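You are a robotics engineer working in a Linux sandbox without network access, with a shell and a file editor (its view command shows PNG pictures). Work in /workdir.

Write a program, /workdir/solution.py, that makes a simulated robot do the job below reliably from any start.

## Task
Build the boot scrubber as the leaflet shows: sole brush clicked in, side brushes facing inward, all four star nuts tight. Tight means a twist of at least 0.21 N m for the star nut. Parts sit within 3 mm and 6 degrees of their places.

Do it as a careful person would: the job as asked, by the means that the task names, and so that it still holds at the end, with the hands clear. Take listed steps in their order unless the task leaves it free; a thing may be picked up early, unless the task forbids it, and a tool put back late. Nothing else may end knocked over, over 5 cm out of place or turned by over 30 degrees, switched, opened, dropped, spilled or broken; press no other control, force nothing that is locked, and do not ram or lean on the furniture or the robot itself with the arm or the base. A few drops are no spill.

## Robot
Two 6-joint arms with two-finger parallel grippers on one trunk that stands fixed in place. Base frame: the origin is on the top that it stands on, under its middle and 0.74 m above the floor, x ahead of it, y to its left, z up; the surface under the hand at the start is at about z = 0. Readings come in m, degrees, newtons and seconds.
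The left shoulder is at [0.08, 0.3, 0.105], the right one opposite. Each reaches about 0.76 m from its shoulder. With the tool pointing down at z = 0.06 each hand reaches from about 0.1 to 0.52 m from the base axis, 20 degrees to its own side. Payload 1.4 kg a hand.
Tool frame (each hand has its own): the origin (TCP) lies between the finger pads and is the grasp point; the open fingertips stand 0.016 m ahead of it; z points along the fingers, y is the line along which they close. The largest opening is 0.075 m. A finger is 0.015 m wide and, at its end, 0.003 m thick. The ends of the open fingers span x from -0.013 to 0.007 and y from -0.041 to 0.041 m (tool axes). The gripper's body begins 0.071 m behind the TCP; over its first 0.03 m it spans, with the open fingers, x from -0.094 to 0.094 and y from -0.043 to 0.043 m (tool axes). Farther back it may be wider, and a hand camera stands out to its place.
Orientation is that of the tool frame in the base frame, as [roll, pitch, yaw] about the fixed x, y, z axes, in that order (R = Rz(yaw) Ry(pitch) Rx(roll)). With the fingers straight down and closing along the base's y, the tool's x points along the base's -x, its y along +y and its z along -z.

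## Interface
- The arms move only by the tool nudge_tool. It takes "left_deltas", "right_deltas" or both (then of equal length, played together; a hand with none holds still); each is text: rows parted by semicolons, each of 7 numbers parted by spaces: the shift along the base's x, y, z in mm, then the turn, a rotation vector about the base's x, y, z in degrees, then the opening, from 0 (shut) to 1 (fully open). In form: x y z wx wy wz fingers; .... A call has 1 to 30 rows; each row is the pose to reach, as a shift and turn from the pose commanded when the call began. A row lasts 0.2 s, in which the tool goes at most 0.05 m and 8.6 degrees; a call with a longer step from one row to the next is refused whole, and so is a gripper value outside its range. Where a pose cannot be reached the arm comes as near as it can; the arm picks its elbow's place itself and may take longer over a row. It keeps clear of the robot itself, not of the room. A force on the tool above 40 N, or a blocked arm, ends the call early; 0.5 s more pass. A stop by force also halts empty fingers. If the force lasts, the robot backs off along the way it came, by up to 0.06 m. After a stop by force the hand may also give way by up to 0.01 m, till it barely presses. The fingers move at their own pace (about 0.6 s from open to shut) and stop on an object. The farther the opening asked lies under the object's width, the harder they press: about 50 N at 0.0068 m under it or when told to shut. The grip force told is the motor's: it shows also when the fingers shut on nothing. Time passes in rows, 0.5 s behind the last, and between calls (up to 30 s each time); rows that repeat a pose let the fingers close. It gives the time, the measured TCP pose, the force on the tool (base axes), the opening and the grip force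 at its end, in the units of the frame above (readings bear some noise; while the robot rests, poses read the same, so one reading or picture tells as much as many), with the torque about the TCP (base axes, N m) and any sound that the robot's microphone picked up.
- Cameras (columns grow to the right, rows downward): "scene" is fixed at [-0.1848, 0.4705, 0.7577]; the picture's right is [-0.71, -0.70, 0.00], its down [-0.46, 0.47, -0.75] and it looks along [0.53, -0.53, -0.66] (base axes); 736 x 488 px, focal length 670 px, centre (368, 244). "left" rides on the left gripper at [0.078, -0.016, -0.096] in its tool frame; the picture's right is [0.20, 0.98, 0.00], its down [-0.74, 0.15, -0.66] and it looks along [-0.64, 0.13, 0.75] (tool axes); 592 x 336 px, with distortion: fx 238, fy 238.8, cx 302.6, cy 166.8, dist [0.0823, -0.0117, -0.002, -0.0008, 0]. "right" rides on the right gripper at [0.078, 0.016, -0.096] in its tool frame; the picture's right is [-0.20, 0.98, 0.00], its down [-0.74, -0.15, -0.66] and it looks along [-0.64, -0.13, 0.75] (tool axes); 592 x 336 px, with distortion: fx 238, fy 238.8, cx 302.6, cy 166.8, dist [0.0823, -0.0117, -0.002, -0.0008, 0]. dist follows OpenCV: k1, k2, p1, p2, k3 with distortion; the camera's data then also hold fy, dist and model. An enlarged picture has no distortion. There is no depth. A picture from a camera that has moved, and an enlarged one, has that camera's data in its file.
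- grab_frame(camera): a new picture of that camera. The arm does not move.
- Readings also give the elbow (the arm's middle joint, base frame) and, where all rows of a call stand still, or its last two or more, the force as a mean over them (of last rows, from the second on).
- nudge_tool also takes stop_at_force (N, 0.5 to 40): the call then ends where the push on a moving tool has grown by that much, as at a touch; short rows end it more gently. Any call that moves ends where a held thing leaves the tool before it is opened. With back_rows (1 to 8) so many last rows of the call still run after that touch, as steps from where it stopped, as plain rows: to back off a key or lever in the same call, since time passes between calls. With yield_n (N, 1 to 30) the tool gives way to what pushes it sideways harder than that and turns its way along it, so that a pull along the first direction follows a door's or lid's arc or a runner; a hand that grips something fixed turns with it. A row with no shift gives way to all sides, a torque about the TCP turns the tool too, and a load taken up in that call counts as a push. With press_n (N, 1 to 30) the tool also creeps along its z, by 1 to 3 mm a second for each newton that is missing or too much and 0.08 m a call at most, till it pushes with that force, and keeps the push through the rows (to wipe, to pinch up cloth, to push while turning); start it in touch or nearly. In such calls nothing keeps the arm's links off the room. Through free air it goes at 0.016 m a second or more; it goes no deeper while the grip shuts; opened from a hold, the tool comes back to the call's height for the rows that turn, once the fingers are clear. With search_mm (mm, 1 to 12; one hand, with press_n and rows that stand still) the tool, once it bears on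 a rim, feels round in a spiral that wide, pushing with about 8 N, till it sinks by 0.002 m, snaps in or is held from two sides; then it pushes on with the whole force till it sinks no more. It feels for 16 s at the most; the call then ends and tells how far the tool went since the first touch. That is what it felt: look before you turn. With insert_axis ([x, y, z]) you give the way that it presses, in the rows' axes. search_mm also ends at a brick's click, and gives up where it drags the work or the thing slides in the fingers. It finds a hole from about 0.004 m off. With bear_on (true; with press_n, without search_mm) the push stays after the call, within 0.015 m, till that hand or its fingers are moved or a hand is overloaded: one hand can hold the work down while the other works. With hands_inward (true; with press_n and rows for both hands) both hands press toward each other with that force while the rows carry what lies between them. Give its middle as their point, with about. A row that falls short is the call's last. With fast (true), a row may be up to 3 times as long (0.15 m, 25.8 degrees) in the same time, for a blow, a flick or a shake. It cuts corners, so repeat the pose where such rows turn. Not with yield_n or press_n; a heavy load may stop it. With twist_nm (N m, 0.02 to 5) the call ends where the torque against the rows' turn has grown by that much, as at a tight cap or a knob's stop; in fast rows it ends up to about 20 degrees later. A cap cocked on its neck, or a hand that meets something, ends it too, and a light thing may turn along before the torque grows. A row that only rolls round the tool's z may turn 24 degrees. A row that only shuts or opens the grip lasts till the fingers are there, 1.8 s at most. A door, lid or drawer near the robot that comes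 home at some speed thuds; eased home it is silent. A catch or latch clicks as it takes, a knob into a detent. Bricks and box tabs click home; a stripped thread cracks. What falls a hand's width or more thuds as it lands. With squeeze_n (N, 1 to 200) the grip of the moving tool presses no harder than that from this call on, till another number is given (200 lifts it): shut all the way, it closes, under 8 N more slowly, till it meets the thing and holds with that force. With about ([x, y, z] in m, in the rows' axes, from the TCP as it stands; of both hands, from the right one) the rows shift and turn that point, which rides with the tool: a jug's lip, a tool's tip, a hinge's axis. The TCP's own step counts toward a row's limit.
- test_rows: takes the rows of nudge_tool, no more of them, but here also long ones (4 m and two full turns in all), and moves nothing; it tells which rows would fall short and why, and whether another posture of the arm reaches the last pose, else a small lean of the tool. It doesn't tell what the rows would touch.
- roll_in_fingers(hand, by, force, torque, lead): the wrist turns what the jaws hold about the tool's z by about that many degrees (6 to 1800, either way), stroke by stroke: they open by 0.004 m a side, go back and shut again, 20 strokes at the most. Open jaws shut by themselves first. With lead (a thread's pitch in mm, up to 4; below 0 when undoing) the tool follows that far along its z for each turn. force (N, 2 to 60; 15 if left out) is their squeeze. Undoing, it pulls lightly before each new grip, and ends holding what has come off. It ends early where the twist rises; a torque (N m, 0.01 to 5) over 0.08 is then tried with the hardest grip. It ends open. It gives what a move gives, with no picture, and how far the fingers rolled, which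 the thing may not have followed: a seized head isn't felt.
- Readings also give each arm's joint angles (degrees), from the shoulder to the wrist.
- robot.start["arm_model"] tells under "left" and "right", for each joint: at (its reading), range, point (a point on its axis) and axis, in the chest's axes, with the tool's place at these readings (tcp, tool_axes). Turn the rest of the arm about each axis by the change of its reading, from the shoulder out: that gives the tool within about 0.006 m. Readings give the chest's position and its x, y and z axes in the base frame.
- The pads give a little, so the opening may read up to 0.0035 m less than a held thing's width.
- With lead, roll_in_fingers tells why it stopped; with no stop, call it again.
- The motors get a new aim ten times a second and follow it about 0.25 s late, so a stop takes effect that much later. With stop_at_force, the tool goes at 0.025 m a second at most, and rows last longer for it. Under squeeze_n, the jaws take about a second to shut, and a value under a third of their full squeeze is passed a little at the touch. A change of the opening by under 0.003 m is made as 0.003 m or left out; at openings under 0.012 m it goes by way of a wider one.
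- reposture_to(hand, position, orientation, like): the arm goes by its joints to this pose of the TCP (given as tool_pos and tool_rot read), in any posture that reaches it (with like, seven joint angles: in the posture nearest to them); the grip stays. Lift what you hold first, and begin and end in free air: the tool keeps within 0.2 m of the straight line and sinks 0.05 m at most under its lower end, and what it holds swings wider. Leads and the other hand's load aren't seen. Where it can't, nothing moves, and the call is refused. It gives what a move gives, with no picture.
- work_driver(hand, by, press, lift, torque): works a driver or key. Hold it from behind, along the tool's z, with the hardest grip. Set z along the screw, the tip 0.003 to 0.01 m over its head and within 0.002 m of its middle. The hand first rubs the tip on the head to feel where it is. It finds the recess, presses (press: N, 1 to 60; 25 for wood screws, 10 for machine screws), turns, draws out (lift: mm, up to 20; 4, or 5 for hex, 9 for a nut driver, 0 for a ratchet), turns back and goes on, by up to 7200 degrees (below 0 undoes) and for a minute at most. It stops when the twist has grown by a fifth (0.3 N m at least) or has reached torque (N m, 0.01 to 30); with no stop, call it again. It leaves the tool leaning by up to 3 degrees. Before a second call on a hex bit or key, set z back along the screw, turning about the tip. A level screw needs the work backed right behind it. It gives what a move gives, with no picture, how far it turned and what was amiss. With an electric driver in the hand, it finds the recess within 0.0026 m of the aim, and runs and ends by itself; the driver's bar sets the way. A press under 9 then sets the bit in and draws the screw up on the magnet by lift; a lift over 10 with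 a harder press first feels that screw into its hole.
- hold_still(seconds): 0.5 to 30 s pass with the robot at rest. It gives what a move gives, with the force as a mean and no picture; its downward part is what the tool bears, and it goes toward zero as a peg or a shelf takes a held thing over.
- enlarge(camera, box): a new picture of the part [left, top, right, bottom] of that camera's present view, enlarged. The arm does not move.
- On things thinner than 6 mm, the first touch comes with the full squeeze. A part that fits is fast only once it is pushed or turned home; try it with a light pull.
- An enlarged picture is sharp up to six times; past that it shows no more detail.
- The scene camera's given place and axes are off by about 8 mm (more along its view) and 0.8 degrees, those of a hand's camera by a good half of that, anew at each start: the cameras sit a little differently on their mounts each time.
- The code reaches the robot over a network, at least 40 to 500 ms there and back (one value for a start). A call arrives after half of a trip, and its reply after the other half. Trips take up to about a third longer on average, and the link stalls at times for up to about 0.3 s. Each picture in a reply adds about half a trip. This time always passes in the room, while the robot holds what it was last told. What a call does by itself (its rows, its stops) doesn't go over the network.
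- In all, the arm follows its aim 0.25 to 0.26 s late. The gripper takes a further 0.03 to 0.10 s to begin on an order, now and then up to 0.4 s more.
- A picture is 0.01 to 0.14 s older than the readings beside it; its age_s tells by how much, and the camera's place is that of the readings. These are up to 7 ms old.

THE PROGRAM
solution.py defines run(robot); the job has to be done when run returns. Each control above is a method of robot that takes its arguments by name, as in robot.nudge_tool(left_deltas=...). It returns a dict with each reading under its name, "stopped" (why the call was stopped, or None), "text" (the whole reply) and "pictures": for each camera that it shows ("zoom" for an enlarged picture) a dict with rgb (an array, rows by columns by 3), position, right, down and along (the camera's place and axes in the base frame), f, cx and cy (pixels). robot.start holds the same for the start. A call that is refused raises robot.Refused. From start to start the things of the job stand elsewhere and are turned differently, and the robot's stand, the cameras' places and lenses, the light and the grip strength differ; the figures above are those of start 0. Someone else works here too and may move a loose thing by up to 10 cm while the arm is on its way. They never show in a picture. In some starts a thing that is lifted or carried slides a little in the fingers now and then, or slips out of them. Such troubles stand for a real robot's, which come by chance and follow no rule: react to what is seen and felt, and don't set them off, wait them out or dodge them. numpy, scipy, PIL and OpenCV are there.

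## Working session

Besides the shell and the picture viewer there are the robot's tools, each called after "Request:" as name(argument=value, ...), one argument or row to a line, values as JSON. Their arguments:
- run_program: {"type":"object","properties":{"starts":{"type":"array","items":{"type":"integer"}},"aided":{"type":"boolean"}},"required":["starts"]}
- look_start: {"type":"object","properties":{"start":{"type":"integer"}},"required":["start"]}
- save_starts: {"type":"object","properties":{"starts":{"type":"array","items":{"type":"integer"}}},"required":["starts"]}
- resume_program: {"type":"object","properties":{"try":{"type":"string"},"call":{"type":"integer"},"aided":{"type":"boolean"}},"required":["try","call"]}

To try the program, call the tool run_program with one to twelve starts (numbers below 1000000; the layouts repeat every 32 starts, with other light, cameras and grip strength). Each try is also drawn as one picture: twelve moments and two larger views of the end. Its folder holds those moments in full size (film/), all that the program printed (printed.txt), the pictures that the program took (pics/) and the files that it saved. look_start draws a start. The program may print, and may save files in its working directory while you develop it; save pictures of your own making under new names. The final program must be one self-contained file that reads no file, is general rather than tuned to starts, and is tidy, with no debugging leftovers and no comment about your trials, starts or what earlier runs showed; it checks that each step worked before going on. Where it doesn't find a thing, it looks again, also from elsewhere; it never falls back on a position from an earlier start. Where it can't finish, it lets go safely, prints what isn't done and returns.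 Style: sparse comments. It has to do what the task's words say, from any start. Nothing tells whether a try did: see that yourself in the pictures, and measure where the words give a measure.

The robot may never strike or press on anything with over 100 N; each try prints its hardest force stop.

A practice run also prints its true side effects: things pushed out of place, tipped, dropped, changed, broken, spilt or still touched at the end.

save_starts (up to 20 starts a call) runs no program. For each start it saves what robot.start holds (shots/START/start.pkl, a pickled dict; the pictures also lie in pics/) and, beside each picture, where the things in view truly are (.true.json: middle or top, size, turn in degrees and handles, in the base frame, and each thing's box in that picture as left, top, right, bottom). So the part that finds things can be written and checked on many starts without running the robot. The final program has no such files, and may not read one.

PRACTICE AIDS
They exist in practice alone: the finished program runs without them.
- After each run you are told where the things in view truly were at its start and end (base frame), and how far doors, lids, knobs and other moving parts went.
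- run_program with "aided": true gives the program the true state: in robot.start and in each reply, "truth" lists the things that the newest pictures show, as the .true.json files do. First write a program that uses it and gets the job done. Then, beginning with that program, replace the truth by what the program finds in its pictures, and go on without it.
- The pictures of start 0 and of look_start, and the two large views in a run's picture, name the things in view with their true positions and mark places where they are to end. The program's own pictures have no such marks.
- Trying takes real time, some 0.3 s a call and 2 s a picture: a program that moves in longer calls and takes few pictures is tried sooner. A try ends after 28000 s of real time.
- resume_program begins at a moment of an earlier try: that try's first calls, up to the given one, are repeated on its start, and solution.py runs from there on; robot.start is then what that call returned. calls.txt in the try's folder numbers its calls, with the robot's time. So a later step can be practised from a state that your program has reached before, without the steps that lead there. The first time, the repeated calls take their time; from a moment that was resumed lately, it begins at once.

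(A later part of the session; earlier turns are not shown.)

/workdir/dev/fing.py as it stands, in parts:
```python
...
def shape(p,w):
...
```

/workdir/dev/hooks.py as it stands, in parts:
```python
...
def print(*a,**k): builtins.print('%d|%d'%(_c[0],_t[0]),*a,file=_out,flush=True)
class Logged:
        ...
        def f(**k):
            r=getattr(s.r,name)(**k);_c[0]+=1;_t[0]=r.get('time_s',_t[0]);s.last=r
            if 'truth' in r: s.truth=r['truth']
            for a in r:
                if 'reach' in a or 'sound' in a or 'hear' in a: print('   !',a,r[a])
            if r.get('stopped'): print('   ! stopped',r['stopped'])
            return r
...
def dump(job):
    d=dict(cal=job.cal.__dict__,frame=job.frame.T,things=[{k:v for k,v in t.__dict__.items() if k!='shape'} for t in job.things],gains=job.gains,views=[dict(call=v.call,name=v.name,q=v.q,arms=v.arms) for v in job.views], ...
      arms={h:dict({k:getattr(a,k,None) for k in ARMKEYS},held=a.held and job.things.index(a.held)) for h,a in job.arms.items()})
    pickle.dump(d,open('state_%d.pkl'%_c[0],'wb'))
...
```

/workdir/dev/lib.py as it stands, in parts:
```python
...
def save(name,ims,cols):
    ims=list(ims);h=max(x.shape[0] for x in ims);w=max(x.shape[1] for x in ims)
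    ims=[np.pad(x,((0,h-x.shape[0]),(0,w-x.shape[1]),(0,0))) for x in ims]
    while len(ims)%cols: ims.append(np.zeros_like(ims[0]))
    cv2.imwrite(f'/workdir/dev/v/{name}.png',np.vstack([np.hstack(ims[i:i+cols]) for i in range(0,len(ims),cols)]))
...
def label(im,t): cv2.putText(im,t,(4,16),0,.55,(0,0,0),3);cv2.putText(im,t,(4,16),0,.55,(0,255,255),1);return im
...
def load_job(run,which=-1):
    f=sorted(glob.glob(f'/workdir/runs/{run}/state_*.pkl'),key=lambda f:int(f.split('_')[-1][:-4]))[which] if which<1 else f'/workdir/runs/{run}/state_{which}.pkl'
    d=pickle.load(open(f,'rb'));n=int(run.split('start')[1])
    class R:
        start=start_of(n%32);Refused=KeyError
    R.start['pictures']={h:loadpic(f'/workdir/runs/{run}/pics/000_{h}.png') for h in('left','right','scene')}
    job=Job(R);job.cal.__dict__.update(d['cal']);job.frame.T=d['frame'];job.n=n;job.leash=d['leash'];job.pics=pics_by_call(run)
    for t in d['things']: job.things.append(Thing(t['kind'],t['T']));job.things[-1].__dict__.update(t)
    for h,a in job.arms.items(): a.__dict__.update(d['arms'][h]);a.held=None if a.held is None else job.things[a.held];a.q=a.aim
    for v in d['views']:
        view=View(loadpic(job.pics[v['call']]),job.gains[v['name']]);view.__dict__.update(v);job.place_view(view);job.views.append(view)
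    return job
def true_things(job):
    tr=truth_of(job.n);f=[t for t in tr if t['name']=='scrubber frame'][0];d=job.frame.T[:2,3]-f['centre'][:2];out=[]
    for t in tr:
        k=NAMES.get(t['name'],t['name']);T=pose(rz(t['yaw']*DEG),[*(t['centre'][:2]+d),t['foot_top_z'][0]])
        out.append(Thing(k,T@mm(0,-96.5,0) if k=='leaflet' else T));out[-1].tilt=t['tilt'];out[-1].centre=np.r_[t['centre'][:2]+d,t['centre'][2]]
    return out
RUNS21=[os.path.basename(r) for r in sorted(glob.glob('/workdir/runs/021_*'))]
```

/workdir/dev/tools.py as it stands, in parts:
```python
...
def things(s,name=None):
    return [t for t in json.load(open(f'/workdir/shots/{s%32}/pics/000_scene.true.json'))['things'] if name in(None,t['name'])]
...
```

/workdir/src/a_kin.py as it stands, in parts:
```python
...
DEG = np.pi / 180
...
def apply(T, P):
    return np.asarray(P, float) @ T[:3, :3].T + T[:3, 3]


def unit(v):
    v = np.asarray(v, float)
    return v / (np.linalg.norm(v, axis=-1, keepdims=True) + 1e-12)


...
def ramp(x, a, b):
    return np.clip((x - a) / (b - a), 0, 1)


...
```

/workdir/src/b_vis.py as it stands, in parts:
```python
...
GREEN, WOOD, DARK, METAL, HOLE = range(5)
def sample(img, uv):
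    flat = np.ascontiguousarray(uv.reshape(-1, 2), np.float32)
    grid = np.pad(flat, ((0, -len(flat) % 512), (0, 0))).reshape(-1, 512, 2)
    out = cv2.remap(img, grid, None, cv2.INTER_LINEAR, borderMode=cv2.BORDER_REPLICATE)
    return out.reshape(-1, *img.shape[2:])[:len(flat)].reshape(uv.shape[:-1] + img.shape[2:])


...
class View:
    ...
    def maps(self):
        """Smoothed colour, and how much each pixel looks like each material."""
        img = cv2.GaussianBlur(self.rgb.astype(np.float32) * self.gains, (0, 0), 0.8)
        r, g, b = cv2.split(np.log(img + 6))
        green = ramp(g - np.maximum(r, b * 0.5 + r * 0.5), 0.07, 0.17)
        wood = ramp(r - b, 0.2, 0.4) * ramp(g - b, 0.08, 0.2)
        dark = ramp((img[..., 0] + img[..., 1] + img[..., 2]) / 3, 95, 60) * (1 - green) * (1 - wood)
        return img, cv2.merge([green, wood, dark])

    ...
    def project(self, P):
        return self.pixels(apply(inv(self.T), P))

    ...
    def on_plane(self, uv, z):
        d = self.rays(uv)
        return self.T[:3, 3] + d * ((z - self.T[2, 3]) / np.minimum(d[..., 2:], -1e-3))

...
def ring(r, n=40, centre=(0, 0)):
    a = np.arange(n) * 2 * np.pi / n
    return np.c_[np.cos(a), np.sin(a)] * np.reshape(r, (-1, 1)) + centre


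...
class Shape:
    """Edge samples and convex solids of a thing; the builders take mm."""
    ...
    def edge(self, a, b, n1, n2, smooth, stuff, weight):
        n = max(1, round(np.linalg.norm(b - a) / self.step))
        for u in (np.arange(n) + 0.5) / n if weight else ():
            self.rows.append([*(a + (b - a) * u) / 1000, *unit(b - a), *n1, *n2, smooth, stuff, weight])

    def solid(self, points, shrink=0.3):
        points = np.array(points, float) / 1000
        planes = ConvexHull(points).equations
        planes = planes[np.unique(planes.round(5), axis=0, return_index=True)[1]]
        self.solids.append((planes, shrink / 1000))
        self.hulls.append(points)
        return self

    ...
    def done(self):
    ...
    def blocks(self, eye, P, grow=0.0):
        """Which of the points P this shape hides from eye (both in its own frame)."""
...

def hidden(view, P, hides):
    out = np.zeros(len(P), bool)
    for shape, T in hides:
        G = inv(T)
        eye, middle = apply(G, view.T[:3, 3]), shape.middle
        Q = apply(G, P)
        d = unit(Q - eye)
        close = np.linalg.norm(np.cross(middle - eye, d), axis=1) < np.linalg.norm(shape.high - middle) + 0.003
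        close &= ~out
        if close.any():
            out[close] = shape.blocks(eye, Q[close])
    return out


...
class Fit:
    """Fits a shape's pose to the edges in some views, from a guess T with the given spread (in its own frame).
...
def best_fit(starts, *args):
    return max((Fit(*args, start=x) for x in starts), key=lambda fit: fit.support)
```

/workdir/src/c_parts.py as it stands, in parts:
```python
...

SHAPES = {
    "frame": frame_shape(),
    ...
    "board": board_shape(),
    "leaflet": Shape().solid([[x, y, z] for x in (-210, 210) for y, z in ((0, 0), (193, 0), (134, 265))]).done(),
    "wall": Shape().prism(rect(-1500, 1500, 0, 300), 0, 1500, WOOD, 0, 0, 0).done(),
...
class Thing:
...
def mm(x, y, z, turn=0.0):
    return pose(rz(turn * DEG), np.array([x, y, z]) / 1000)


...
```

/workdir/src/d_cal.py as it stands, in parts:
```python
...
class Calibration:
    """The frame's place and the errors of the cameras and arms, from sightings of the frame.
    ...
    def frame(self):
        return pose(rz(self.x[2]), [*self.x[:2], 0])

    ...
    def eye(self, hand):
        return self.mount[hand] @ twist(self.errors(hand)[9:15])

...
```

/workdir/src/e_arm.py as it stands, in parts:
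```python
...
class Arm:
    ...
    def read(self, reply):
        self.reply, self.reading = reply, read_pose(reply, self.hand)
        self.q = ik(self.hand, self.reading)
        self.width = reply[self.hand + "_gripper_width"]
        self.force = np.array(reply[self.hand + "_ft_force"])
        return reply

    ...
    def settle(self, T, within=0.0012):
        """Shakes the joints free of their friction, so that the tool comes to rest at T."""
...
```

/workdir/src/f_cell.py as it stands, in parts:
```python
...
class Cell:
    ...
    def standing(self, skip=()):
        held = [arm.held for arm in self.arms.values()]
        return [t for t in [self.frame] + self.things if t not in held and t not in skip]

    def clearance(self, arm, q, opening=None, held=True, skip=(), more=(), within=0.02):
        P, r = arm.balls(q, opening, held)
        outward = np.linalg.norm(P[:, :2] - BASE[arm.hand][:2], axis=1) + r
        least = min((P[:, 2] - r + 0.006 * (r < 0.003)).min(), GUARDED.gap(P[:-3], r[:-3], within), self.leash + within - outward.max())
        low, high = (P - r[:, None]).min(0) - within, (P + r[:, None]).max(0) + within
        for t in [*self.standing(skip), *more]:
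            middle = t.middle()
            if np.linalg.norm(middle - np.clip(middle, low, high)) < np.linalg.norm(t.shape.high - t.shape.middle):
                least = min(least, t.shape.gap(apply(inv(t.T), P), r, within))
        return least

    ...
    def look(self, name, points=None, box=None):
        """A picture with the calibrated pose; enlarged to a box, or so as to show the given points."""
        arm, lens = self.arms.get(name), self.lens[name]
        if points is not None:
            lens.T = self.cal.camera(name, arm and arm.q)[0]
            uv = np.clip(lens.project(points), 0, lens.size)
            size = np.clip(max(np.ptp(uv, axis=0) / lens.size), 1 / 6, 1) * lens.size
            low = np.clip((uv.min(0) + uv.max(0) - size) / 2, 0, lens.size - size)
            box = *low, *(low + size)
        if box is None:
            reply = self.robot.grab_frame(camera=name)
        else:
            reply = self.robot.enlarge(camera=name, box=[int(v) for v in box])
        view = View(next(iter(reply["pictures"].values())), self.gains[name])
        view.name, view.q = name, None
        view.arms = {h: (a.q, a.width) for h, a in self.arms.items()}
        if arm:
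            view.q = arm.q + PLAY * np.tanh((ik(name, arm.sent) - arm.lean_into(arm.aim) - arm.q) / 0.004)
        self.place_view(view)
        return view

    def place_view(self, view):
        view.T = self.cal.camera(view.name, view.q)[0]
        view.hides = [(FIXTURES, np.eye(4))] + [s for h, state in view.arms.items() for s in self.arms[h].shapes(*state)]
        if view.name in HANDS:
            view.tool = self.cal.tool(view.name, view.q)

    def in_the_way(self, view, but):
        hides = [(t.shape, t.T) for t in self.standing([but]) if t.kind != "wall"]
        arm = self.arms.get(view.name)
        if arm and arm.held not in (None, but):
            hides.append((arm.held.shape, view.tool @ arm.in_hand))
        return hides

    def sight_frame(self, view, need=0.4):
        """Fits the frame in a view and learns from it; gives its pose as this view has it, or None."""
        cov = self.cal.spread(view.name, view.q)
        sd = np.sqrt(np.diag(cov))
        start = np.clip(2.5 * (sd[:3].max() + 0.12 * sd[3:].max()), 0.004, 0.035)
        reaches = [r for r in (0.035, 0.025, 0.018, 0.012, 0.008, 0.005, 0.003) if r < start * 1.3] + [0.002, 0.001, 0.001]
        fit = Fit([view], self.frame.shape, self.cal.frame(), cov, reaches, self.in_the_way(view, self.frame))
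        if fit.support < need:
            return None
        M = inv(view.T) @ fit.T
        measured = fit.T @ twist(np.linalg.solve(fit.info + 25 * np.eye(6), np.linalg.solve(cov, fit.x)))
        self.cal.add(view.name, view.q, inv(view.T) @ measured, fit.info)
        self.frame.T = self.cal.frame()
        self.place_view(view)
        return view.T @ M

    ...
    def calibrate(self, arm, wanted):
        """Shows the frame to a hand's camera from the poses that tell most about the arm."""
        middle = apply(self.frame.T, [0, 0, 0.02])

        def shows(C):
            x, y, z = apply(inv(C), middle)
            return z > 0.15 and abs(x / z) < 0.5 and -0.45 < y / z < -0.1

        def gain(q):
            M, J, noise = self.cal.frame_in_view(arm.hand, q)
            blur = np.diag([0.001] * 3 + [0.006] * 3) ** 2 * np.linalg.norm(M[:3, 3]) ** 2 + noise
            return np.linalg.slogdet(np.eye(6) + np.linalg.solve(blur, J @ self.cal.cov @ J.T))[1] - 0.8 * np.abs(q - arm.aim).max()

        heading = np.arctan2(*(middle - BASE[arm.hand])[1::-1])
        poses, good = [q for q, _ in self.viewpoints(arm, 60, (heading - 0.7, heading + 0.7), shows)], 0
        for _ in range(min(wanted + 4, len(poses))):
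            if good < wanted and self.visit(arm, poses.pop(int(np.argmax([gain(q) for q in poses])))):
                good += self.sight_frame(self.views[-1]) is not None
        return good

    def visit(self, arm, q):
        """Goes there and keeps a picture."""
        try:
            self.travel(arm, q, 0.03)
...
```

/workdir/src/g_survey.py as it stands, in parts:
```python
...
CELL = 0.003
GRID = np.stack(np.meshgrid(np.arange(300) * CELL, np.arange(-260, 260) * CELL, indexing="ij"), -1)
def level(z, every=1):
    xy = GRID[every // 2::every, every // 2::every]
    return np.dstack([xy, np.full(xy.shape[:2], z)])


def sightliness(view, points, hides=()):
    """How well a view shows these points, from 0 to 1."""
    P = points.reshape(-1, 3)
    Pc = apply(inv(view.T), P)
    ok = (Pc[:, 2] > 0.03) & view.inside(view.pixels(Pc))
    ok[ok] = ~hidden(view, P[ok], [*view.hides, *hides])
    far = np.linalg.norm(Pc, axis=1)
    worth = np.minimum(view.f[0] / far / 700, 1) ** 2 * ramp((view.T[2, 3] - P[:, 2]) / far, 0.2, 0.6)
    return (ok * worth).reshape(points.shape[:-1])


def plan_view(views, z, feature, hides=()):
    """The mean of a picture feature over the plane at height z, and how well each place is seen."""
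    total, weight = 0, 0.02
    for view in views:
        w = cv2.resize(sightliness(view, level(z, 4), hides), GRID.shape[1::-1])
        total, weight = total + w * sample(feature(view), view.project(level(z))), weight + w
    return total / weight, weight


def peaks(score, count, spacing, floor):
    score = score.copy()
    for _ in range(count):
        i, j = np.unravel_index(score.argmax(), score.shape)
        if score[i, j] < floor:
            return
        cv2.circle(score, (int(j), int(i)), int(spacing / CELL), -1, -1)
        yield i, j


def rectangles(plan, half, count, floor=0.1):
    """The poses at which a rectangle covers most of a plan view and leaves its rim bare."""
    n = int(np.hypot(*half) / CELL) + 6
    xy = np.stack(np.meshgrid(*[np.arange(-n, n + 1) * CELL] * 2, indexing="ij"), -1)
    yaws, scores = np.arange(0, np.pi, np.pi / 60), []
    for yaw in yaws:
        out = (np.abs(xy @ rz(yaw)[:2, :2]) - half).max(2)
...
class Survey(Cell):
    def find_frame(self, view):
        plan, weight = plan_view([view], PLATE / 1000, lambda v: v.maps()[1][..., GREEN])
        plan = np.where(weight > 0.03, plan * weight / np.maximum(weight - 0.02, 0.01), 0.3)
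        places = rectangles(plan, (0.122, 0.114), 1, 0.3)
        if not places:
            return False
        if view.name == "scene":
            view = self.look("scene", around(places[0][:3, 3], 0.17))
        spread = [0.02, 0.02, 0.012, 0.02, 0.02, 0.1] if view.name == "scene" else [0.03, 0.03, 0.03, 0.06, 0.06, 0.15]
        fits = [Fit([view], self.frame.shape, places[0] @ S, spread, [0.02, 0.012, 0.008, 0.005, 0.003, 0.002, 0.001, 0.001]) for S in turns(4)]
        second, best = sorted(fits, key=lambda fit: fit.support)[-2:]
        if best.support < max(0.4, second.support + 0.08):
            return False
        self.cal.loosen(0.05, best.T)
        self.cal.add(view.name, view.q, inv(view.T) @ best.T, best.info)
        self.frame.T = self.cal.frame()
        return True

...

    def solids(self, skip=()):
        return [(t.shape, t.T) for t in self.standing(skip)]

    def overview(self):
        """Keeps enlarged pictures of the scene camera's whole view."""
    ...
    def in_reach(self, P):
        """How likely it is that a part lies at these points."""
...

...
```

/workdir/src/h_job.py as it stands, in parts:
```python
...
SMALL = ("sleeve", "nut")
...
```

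```bash
cd /workdir && python3 - <<'EOF'
def sub(f,a,b,n=1):
    s=open(f).read();assert a in s,(f,a);open(f,'w').write(s.replace(a,b,n))
sub('src/b_vis.py',"green = ramp(g - np.maximum(r, b * 0.5 + r * 0.5), 0.07, 0.17)","green = ramp(g - np.maximum(r, b * 0.5 + r * 0.5), 0.03, 0.09) * ramp(img[..., 1] - img[..., 0], 2, 5)")
sub('src/f_cell.py','''        fit = Fit([view], self.frame.shape, self.cal.frame(), cov, reaches, self.in_the_way(view, self.frame))
''','''        args = [view], self.frame.shape, self.cal.frame(), cov, reaches, self.in_the_way(view, self.frame)
        fit = Fit(*args)
        if fit.support < 0.55 and start > 0.004:
            size, axes = np.linalg.eigh(cov[:3, :3])
            steps = cov[:, :3] @ axes[:, 1:] / np.sqrt(size[1:])
            fit = max(fit, best_fit(np.vstack([ring(1.2, 6), ring(2.4, 8)]) @ steps.T, *args), key=lambda f: f.support)
''')
sub('src/f_cell.py','''            if good < wanted and self.visit(arm, poses.pop(int(np.argmax([gain(q) for q in poses])))):
                good += self.sight_frame(self.views[-1]) is not None
''','''            if good < wanted and self.visit(arm, poses.pop(int(np.argmax([gain(q) for q in poses])))):
                view = self.views[-1]
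                corners = apply(self.frame.T, self.frame.shape.corners)
                if good and max(np.ptp(view.project(corners), axis=0) / view.size) < 0.6:
                    view = self.look(arm.hand, np.vstack([corners + 0.012, corners - 0.012]))
                good += self.sight_frame(view) is not None
''')
EOF
cat > dev/pl.py <<'EOF'
exec(open('/workdir/dev/lib.py').read())
ims=[]
for run in sys.argv[1:]:
    job=load_job(run);t=time.time();hid=job.solids()
    for z,feat in((.01,lambda v:v.maps()[0]),):
        total,weight=0,.02
        for view in job.views:
            w=cv2.resize(sightliness(view,level(z,4),hid),GRID.shape[1::-1])[...,None];total=total+w*sample(feat(view),view.project(level(z)));weight=weight+w
        im=(total/weight)[::-1,::-1,::-1].clip(0,255).astype(np.uint8)
        ims.append(cv2.resize(im,None,fx=1.45,fy=1.45));ims.append(cv2.resize(cv2.applyColorMap((weight[::-1,::-1]*40).clip(0,255).astype(np.uint8),cv2.COLORMAP_JET),None,fx=1.45,fy=1.45))
    print(len(job.views),time.time()-t)
save('out',ims,2)
EOF
python3 dev/pl.py 021_start0 021_start4 021_start19
```

```text
43 1.0365824699401855
41 0.9328293800354004
44 1.0331144332885742
```

View /workdir/dev/v/out.png

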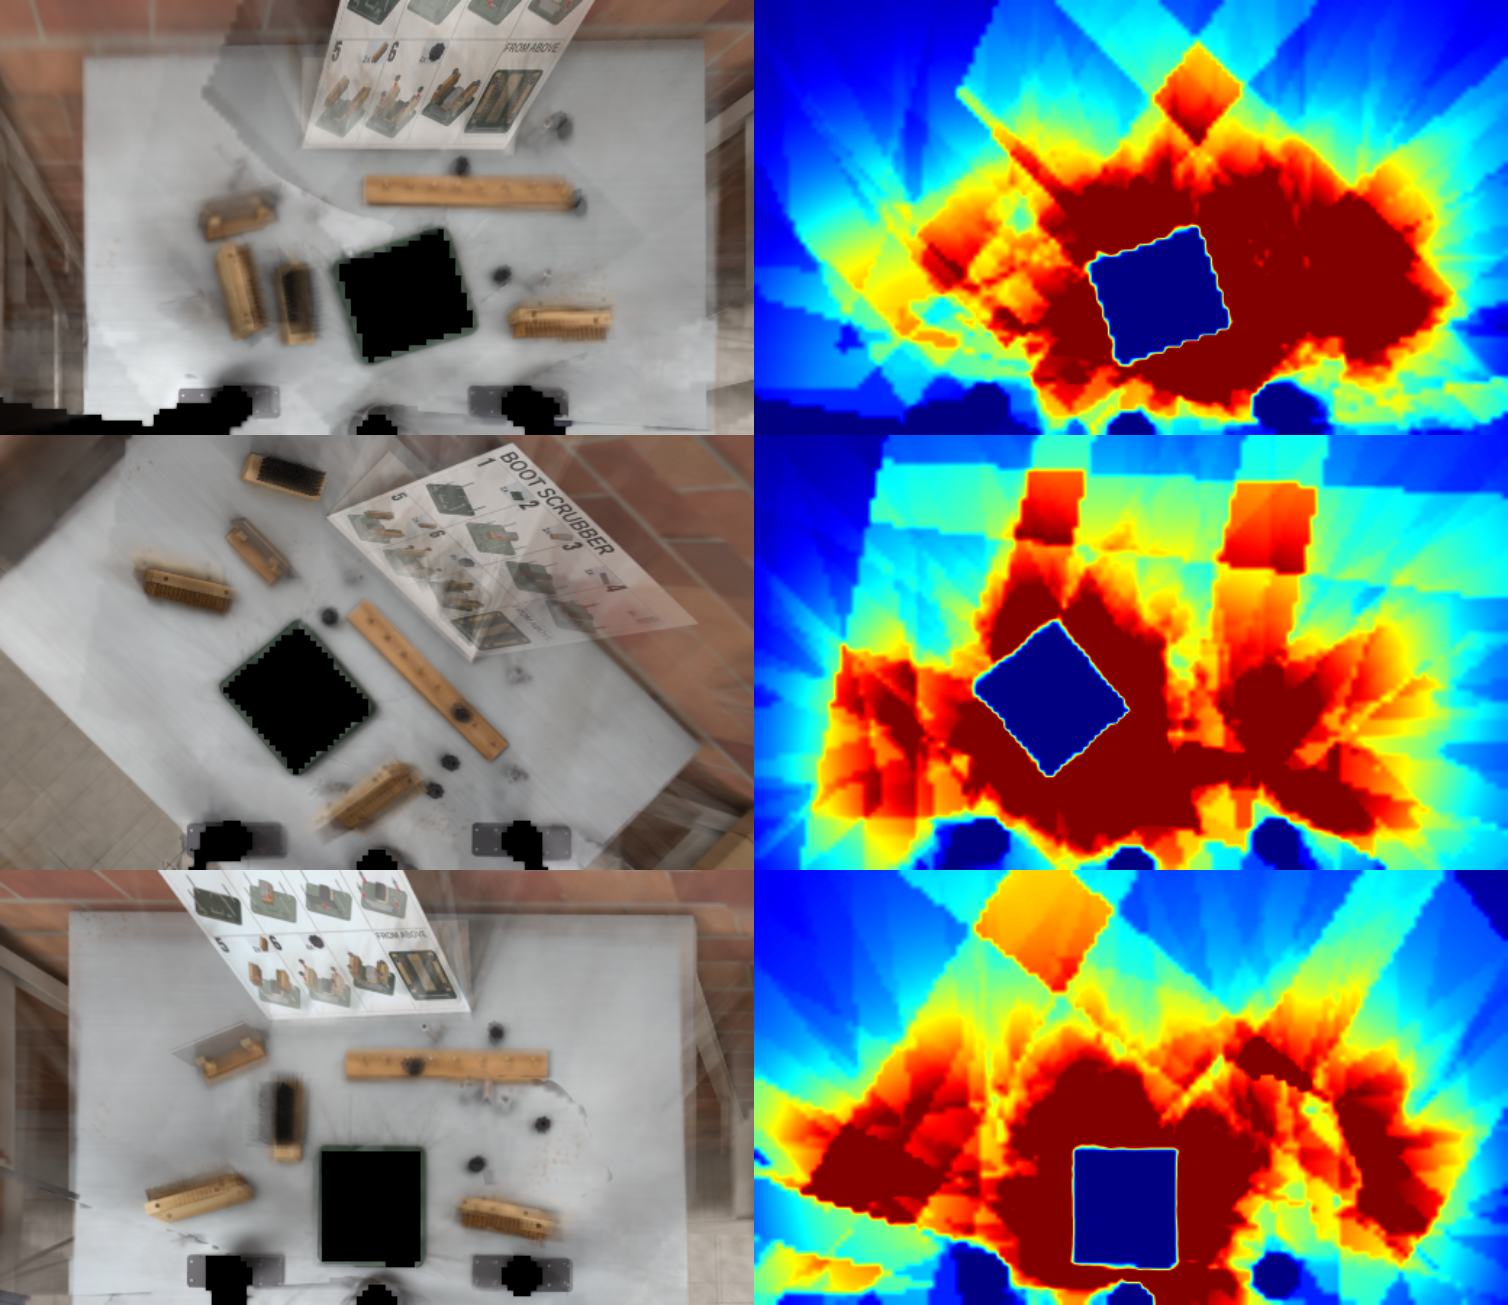

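```bash
cd /workdir && python3 - <<'EOF'
def sub(f,a,b,n=1):
    s=open(f).read();assert a in s,(f,a);open(f,'w').write(s.replace(a,b,n))
f='src/g_survey.py'
sub(f,'''    """The mean of a picture feature over the plane at height z, and how well each place is seen."""
    total, weight = 0, 0.02
    for view in views:
        w = cv2.resize(sightliness(view, level(z, 4), hides), GRID.shape[1::-1])
        total, weight = total + w * sample(feature(view), view.project(level(z))), weight + w
    return total / weight, weight
''','''    """The mean of a picture feature over the plane at height z, and how well each place is seen."""
    total, weight = np.zeros((2, *GRID.shape[:2]), np.float32)
    for view in views:
        w = cv2.resize(sightliness(view, level(z, 4), hides), GRID.shape[1::-1])
        total += w * feature(view, view.project(level(z)))
        weight += w
    return total / (weight + 1e-6), weight


def greenness(view, uv):
    return sample(view.maps()[1][..., GREEN], uv)


def woodiness(view, uv):
    return sample(view.maps()[1][..., WOOD] + view.maps()[1][..., DARK], uv)


def oddness(view, uv):
    """How much each place differs from its surroundings."""
    flat = np.clip(sample(view.maps()[0], uv), 0, 255).astype(np.uint8)
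    usual = cv2.medianBlur(flat, 17).astype(np.float32)
    change = np.abs(flat - usual).sum(2) / (usual.sum(2) + 60)
    return cv2.GaussianBlur(ramp(change, 0.02, 0.2), (0, 0), 1.5)
''')
sub(f,'''lambda v: v.maps()[1][..., GREEN])
        plan = np.where(weight > 0.03, plan * weight / np.maximum(weight - 0.02, 0.01), 0.3)
        places = rectangles(plan, (0.122, 0.114), 1, 0.3)''','''greenness)
        places = rectangles(np.where(weight > 0.01, plan, 0.3), (0.122, 0.114), 1, 0.3)''')
sub('src/c_parts.py','''Shape().solid([[x, y, z] for x in (-210, 210) for y, z in ((0, 0), (193, 0), (134, 265))]).done(),''','leaflet_shape(),')
sub('src/c_parts.py','''SHAPES = {''','''def leaflet_shape():
    s = Shape(8).solid([[x, y, z] for x in (-210, 210) for y, z in ((0, 0), (193, 0), (134, 265))], 2)
    face = np.array([[-210, 0, 0], [210, 0, 0], [210, 134, 265], [-210, 134, 265]])
    for a, b in zip(face, np.roll(face, -1, 0)):
        s.edge(a, b, unit([0, -265, 134]), np.zeros(3), 0, METAL, 1)
    return s.done()


SHAPES = {''')
EOF
cat > dev/pl.py <<'EOF'
exec(open('/workdir/dev/lib.py').read())
ims=[]
for run in RUNS21:
    job=load_job(run);tt=true_things(job);job.things=[t for t in tt if t.kind not in('frame','sleeve','nut')];job.things.append(Thing('wall',[t for t in tt if t.kind=='leaflet'][0].T@mm(0,196,0)))
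    t=time.time();plan,w=plan_view(job.views,.014,oddness,job.solids());plan=plan*w/(w+.3)*ramp(job.in_reach(level(0)),0,.2)
    pk=[(GRID[p],plan[p]) for p in peaks(plan,30,.018,.05)];sm=[t for t in tt if t.kind in SMALL]
    s=''
    for xy,v in pk:
        d=[np.linalg.norm(t.centre[:2]-xy) for t in sm];k=int(np.argmin(d));s+=' %s%.0f'%(sm[k].kind[0]+'%d:'%(d[k]*1000) if d[k]<.016 else '-',v*100)
    print(run[9:],'%.1fs'%(time.time()-t),s[:150])
    ims.append(cv2.resize(cv2.applyColorMap((plan[::-1,::-1]*255).clip(0,255).astype(np.uint8),cv2.COLORMAP_JET),None,fx=1.4,fy=1.4)[60:])
save('out',ims[:4],2)
EOF
python3 dev/pl.py
```

```text
0 1.5s  n4:92 n6:91 n13:89 -81 n6:80 -80 n12:79 -79 -79 -78 -77 -77 -77 -74 -74 -73 -73 -72 -72 -72 -71 -71 -70 -70 -69 -69 -69 -68 -68 -67
11 1.4s  n5:95 n2:95 n0:91 n1:90 n10:89 n12:88 -87 -84 -84 -83 -83 -83 -82 -82 -81 n14:81 n15:79 -79 -77 n15:77 -76 -75 -73 -73 -73 -73 -73 -72 -72 n13:72
15 1.3s  n6:94 n4:93 n10:91 n6:91 n9:91 n6:90 -88 n9:88 -87 -87 -87 -87 -86 n10:85 -84 -84 -83 n14:83 -82 -81 -80 n12:79 -79 -79 -78 -77 s11:76 -76 -76 -76
19 1.4s  n5:97 n7:94 n5:94 n10:93 n14:90 -87 -87 -84 -84 -84 -83 -81 -80 n11:80 n10:80 -79 -79 -77 -77 -77 -77 -77 n11:76 -76 -76 -75 -74 -74 -74 -73
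20 1.3s  n3:94 -92 n7:91 -90 n10:87 n12:85 -82 -80 -78 n15:77 -76 -76 n4:76 -75 -74 -74 -73 -73 -72 -71 -71 -71 -71 -71 -70 n13:69 -69 -68 -68 n15:67
22 1.2s  n1:94 n7:94 n6:91 n11:87 -86 -84 -84 n9:83 -83 -83 -83 -82 n5:82 -82 -81 -80 n10:80 -80 -79 -78 -78 n14:77 -76 -76 -76 -74 -74 -73 n12:73 -73
3 1.3s  n4:92 n3:91 n2:91 n9:88 -86 n11:84 -84 n13:84 n7:84 -82 -82 -81 -81 -81 -76 -76 -75 n13:75 -74 -74 -74 -74 -73 -73 n11:73 -73 -73 -73 -73 -72
30 1.3s  n1:95 n2:95 n0:94 n4:93 -90 -88 -87 -86 -85 -85 -82 -82 -81 -80 -79 n15:79 -78 -78 -77 -77 -77 -76 -76 -76 -76 -76 -76 -76 n13:76 n15:75
31 1.2s  n4:94 n4:93 n8:92 n7:92 n8:88 -81 -81 -80 -80 -80 -79 -76 -76 n13:76 -75 -75 -75 -74 -74 -74 -74 -73 -73 n14:73 n12:73 n14:73 -72 -71 -71 -70
4 1.5s  n1:96 n5:94 n9:94 n6:92 n6:91 n10:86 n10:86 n13:85 -84 -84 -83 n11:82 -80 -80 n11:80 -79 -78 -75 -75 n15:75 -74 -73 s14:73 -73 -72 -72 -72 -72 -72 -7
6 1.3s  n4:96 n5:95 n2:94 n4:93 -87 n13:87 -85 -84 -84 -83 n10:83 -82 -82 -82 -82 -81 -81 n14:81 -80 -80 n14:80 -80 -80 -79 -79 -79 -78 -77 -77 -77
7 1.3s  n7:94 n7:92 n1:92 n8:89 n6:89 n14:87 n7:85 -83 -83 -83 -83 -80 -80 -79 -79 n9:78 -77 -77 n15:75 -74 -74 -74 -73 -73 -72 -72 -72 -71 -71 -71
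```

View /workdir/dev/v/out.png

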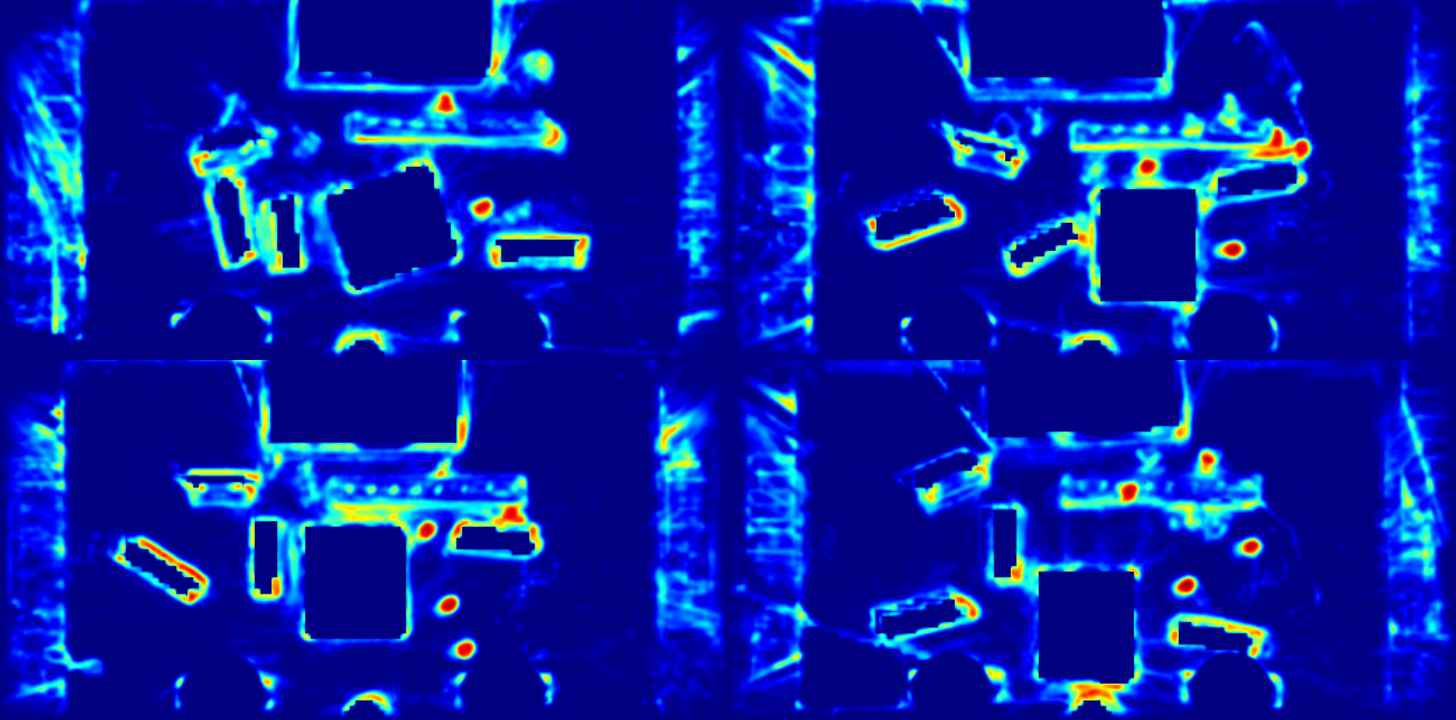

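```bash
cd /workdir && cat > dev/cr.py <<'EOF'
exec(open('/workdir/dev/lib.py').read())
ims=[]
for run in sys.argv[2:]:
    job=load_job(run);tt=true_things(job);job.things=[t for t in tt if t.kind not in('frame','sleeve','nut')]
    for t in tt:
        if t.kind!=sys.argv[1]: continue
        vs=sorted(job.views,key=lambda v:-sightliness(v,t.centre[None],job.solids())[0])
        vs=[v for v in vs if v.name=='scene'][:2]+[v for v in vs if v.name!='scene'][:9]
        for v in vs:
            uv=v.project(t.centre);s=v.f[0]/np.linalg.norm(t.centre-v.T[:3,3])*.035
            im=cv2.resize(cv2.getRectSubPix(v.rgb,(int(2*s),int(2*s)),tuple(map(float,uv))),(120,120),interpolation=cv2.INTER_CUBIC)[:,:,::-1].copy()
            cv2.circle(im,(60,60),1,(0,0,255),-1);ims.append(label(im,v.name[0]+'%.1f'%sightliness(v,t.centre[None],job.solids())[0]))
save('out',ims,11)
EOF
python3 dev/cr.py sleeve 021_start0 021_start19 021_start30
```

```text
(no output)
```

View /workdir/dev/v/out.png

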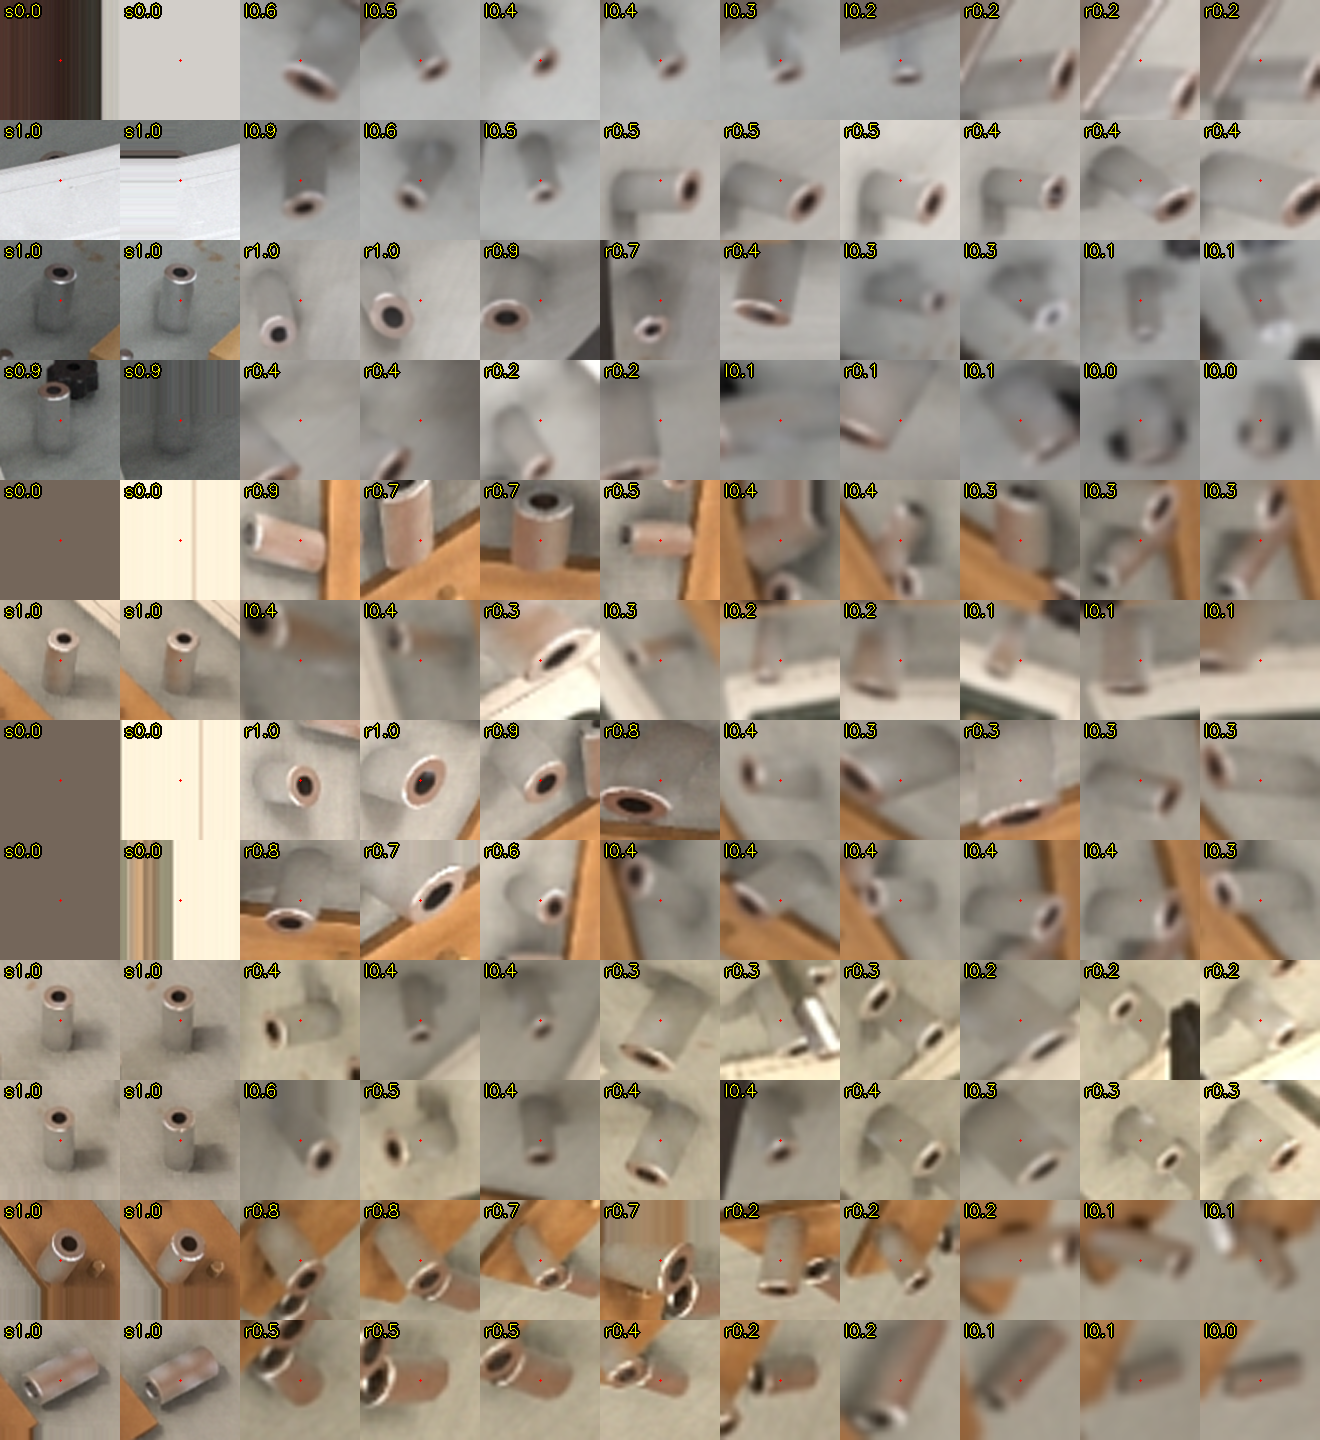

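```bash
cd /workdir && python3 - <<'EOF'
def sub(f,a,b,n=1):
    s=open(f).read();assert a in s,(f,a);open(f,'w').write(s.replace(a,b,n))
f='src/f_cell.py'
sub(f,'''        self.place_view(view)
        return view

''','''        self.place_view(view)
        self.expose(view)
        return view

    def expose(self, view):
        """Scales a picture so that the bare table always looks equally bright."""
        uv = np.stack(np.meshgrid(*[np.linspace(5, n - 6, 24) for n in view.size]), -1).reshape(-1, 2)
        P, colour = view.on_plane(uv, 0), sample(view.rgb, uv) * view.gains
        bare = (np.ptp(colour, axis=1) < 0.12 * colour.mean(1)) & (colour.mean(1) > 70) & (np.abs(P[:, :2] - [0.35, 0]) < [0.35, 0.6]).all(1)
        bare[bare] = ~hidden(view, P[bare], view.hides + self.solids())
        if bare.sum() > 20:
            view.gains = view.gains * np.float32(160 / np.median(colour[bare]))

''')
sub(f,'''    def clearance(self''','''    def solids(self, skip=()):
        return [(t.shape, t.T) for t in self.standing(skip)]

    def clearance(self''')
sub('src/g_survey.py','''    def solids(self, skip=()):
        return [(t.shape, t.T) for t in self.standing(skip)]

''','')
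sub('src/b_vis.py','def hidden(view, P, hides):','def hidden(view, P, hides, grow=0.0):')
sub('src/b_vis.py','shape.high - middle) + 0.003','shape.high - middle) + 0.003 + grow')
sub('src/b_vis.py','shape.blocks(eye, Q[close])','shape.blocks(eye, Q[close], grow)')
f='src/g_survey.py'
sub(f,'''def sightliness(view, points, hides=()):
    """How well a view shows these points, from 0 to 1."""''','''def sightliness(view, points, hides=(), backdrops=()):
    """How well a view shows these points, from 0 to 1; before the backdrops they count as unseen."""''')
sub(f,'''    far = np.linalg.norm(Pc, axis=1)
''','''    eye = view.T[:3, 3]
    ok[ok] = ~hidden(view, eye + (P[ok] - eye) * (eye[2] / (eye[2] - P[ok, 2:])), backdrops, 0.008)
    far = np.linalg.norm(Pc, axis=1)
''')
sub(f,'ramp((view.T[2, 3] - P[:, 2]) / far','ramp((eye[2] - P[:, 2]) / far')
sub(f,'def plan_view(views, z, feature, hides=()):','def plan_view(views, z, feature, *covers):')
sub(f,'level(z, 4), hides), GRID','level(z, 4), *covers), GRID')
sub(f,'''def peaks(''','''def boredness(view, uv):
    """How much each place looks like a dark hole in a bright ring."""
    light = sample(view.maps()[0], uv).sum(2)
    rim = cv2.erode(light, np.uint8([[0, 1, 1, 1, 0], [1, 0, 0, 0, 1], [1, 0, 0, 0, 1], [1, 0, 0, 0, 1], [0, 1, 1, 1, 0]]))
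    return cv2.GaussianBlur(cv2.dilate(ramp((rim - light) / (rim + 60), 0.04, 0.3), np.ones((5, 5))), (0, 0), 1)


def peaks(''')
sub('dev/lib.py','job.place_view(view);','job.place_view(view);job.expose(view);')
EOF
cat >> dev/lib.py <<'EOF'
def recal(job,verbose=False):
    fresh=Calibration(job.robot.start);fresh.mount=job.cal.mount;fresh.x[:3]=job.cal.x[:3]
    for k in(18,35): fresh.cov[k:k+6,k:k+6]=np.diag(np.r_[0.0002, 0.0002, 0.0006, [0.08 * DEG] * 3] ** 2)
    fresh.settle();job.cal.__dict__.update(fresh.__dict__);job.frame.T=job.cal.frame();res=[]
    for v in sorted(job.views,key=lambda v:v.name!='scene'):
        job.place_view(v)
        if sightliness(v,apply(job.frame.T,[[x,y,.016] for x in(-.1,0,.1) for y in(-.1,0,.1)])).astype(bool).sum()>5: res.append(v.name[0]+'-+'[job.sight_frame(v) is not None])
    for v in job.views: job.place_view(v)
    if verbose: print(' '.join(res))
def cached(run):
    job=load_job(run);f=f'/tmp/cal_{run}.pkl'
    if not os.path.exists(f): recal(job,True);pickle.dump(job.cal.__dict__,open(f,'wb'))
    job.cal.__dict__.update(pickle.load(open(f,'rb')));job.frame.T=job.cal.frame()
    for v in job.views: job.place_view(v)
    return job
EOF
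cat > dev/pl.py <<'EOF'
exec(open('/workdir/dev/lib.py').read())
ims=[]
for run in RUNS21:
    job=cached(run);tt=true_things(job);job.things=[t for t in tt if t.kind not in('frame','sleeve','nut')];job.things.append(Thing('wall',[t for t in tt if t.kind=='leaflet'][0].T@mm(0,196,0)))
    for z,feat,back in((.038,boredness,[]),(.009,oddness,job.solids())):
      t=time.time();plan,w=plan_view(job.views,z,feat,job.solids(),back);plan=plan*w/(w+.3)*ramp(job.in_reach(level(0)),0,.2)
      pk=[(GRID[p],plan[p]) for p in peaks(plan,16,.025,.05)];sm=[t for t in tt if t.kind in SMALL]
      s=''
      for xy,v in pk:
        d=[np.linalg.norm(t.centre[:2]-xy) for t in sm];k=int(np.argmin(d));s+=' %s%.0f'%((sm[k].kind[0].upper() if sm[k].tilt>20 else sm[k].kind[0])+'%d:'%(d[k]*1000) if d[k]<.02 else '-',v*100)
      print(run[9:],'%.1fs'%(time.time()-t),s[:150])
EOF
python3 dev/pl.py
```

```text
l+ l+ l+ r+ r+ r+ r+ r+ r+ l+ l+ l+ l+ r+ r+ r+ r+ r+ r+
0 1.2s  s6:58 -46 s8:46 s0:43 -43 -40 -39 -37 s16:36 -36 -29 -28 -24 -24 -22 -22
0 1.7s  n8:89 n8:87 N1:80 -78 -75 -74 -72 n15:70 -70 -67 -67 -67 -66 -65 -64 -64
l+ l+ l+ l+ l+ l+ r+ r+ l+ l+ l+ l+ l+ r+ r+ r+
11 1.1s  s3:90 s5:80 -74 -69 s6:69 s9:61 n5:41 -36 N16:35 -33 -29 n8:27 -26 -26 -25 -23
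11 1.6s  n4:96 n2:94 n11:90 N7:87 -76 -74 -72 -72 -71 n16:71 -71 -70 -69 -68 -67 -65
s+ l+ l+ l+ l+ r+ r+ r+ l+ l+ l+ l+ r+ r+ r+ r+
15 1.0s  s2:79 s2:78 s3:74 s4:72 n0:58 -53 n5:52 -38 -35 -34 -34 -33 -33 N18:28 -28 -27
15 1.5s  n3:94 n6:94 n4:92 N5:91 -84 -82 -79 -77 -76 -73 -73 s6:72 -72 -72 -71 s17:70
l+ l+ l+ l+ r+ r+ r+ l+ l+ l+ l+ l+ l+ l+ r+ r+ r+
19 1.1s  s8:69 -62 s5:58 -55 s6:51 -41 n5:41 -40 n14:30 -25 -25 -23 -23 -23 -22 -21
19 1.7s  n2:96 n8:94 n6:89 -86 -83 -83 -82 -79 -77 -77 -75 -70 -68 -66 -66 -64
s+ l+ l+ l+ r+ r+ r+ l+ l+ l+ r+ r+ r+ r+
20 1.0s  s0:77 s2:76 s5:61 -44 n18:41 -41 s7:40 n13:36 -34 -34 -33 n11:30 -30 -26 -22 -20
20 1.5s  n1:94 -93 n5:91 n6:87 -82 -78 -78 -73 -69 -68 -68 -68 -68 s10:66 -66 -65
s+ l+ l+ l+ r+ r+ r+ l+ l+ l+ l+ r+ r+ r+ r+
22 1.0s  s0:89 s4:88 s1:71 s8:70 -69 -64 -53 -51 -45 -39 -37 -34 -33 -32 -31 -31
22 1.4s  n2:94 n4:94 n11:92 n13:86 n13:78 n11:78 s18:77 -76 s12:76 -75 -72 -71 -70 -69 -68 s18:67
s+ l+ l+ l+ r+ r+ r+ l+ l+ l+ l+ l+ r+ r+ r+ r+
3 1.0s  s2:84 s2:83 s1:81 -72 s1:68 -64 -60 n10:53 -47 -43 -42 -39 n6:39 -38 -36 -32
3 1.5s  n4:93 n2:92 n4:91 n7:90 -82 -82 -81 -78 -77 n19:76 n18:74 -74 -74 -74 -74 -69
s+ l+ l+ l+ r+ r+ l+ l+ l+ l+ r+ r+ r+ r+
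30 1.0s  s3:80 s1:76 s2:76 -71 -68 n10:50 -45 -43 n11:42 n15:40 -37 -35 -32 -28 n5:28 -27
30 1.5s  n4:95 n5:95 n2:93 n6:93 n17:82 -81 -77 -76 -75 -74 -72 -71 -68 -67 s11:67 -66
s+ l+ l+ l+ r+ r+ r+ l+ l+ l+ l+ l+ r+ r+
31 1.0s  s1:82 s2:69 s3:68 -49 n13:48 n15:44 n13:44 -38 -37 -34 -30 -29 -27 -25 -25 -24
31 1.4s  n3:94 n7:93 n4:93 n2:92 -86 -76 -75 -72 -71 n16:70 S6:69 -67 -65 -64 -63 s10:63
s+ l+ l+ l+ r+ r+ r+ r+ l+ l+ l+ l+ r+ r+ r+ r+ r+ r+ r+
4 1.1s  s4:94 s0:93 s3:89 s2:71 -71 -67 -61 -57 -53 -52 -51 -46 n17:46 n10:45 -44 -36
4 1.7s  n2:96 n6:96 n11:94 -81 -78 -75 -74 -70 -70 -69 n18:68 -68 -67 -67 -67 -66
s+ l+ l+ l+ r+ r+ r+ l+ l+ l+ l+ l+ r+ r+ r+ r+
6 0.9s  s1:74 s3:70 -62 s1:61 s3:60 -51 n19:49 -47 n13:46 -38 n15:37 -27 -26 -26 -24 -24
6 1.4s  n6:97 n5:96 n2:94 n3:92 -77 -75 -75 -74 -74 -73 -73 -72 -71 n18:67 -66 -65
s+ l+ l+ r+ r+ r+ l+ l+ l+ l+ r+ r+ r+ r+
7 0.9s  s1:91 s0:86 s1:85 s1:79 n13:61 -42 -40 -38 -37 -36 -34 -33 -32 -30 -27 n11:27
7 1.4s  n4:94 N6:87 n12:82 n17:80 n11:79 -75 -73 -72 -71 -70 -70 -68 -67 -67 -66 -66
```

```bash
cd /workdir && cat > dev/pl2.py <<'EOF'
exec(open('/workdir/dev/lib.py').read())
ims=[]
for run in('021_start19','021_start30','021_start31'):
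    job=cached(run);tt=true_things(job);job.things=[t for t in tt if t.kind not in('frame','sleeve','nut')];job.things.append(Thing('wall',[t for t in tt if t.kind=='leaflet'][0].T@mm(0,196,0)))
    for z,feat,back in((.038,boredness,[]),(.009,oddness,job.solids())):
      plan,w=plan_view(job.views,z,feat,job.solids(),back);plan=plan*w/(w+.3)*ramp(job.in_reach(level(0)),0,.2)
      im=cv2.applyColorMap((plan*255).clip(0,255).astype(np.uint8),cv2.COLORMAP_JET)
      for t in tt:
        if t.kind=='sleeve': cv2.circle(im,(int(t.centre[1]/CELL+260),int(t.centre[0]/CELL)),8,(255,255,255) if t.tilt<20 else (255,0,255),1)
      ims.append(cv2.resize(im[::-1,::-1],None,fx=1.4,fy=1.4)[60:])
save('out',ims,2)
EOF
python3 dev/pl2.py
```

```text
(no output)
```

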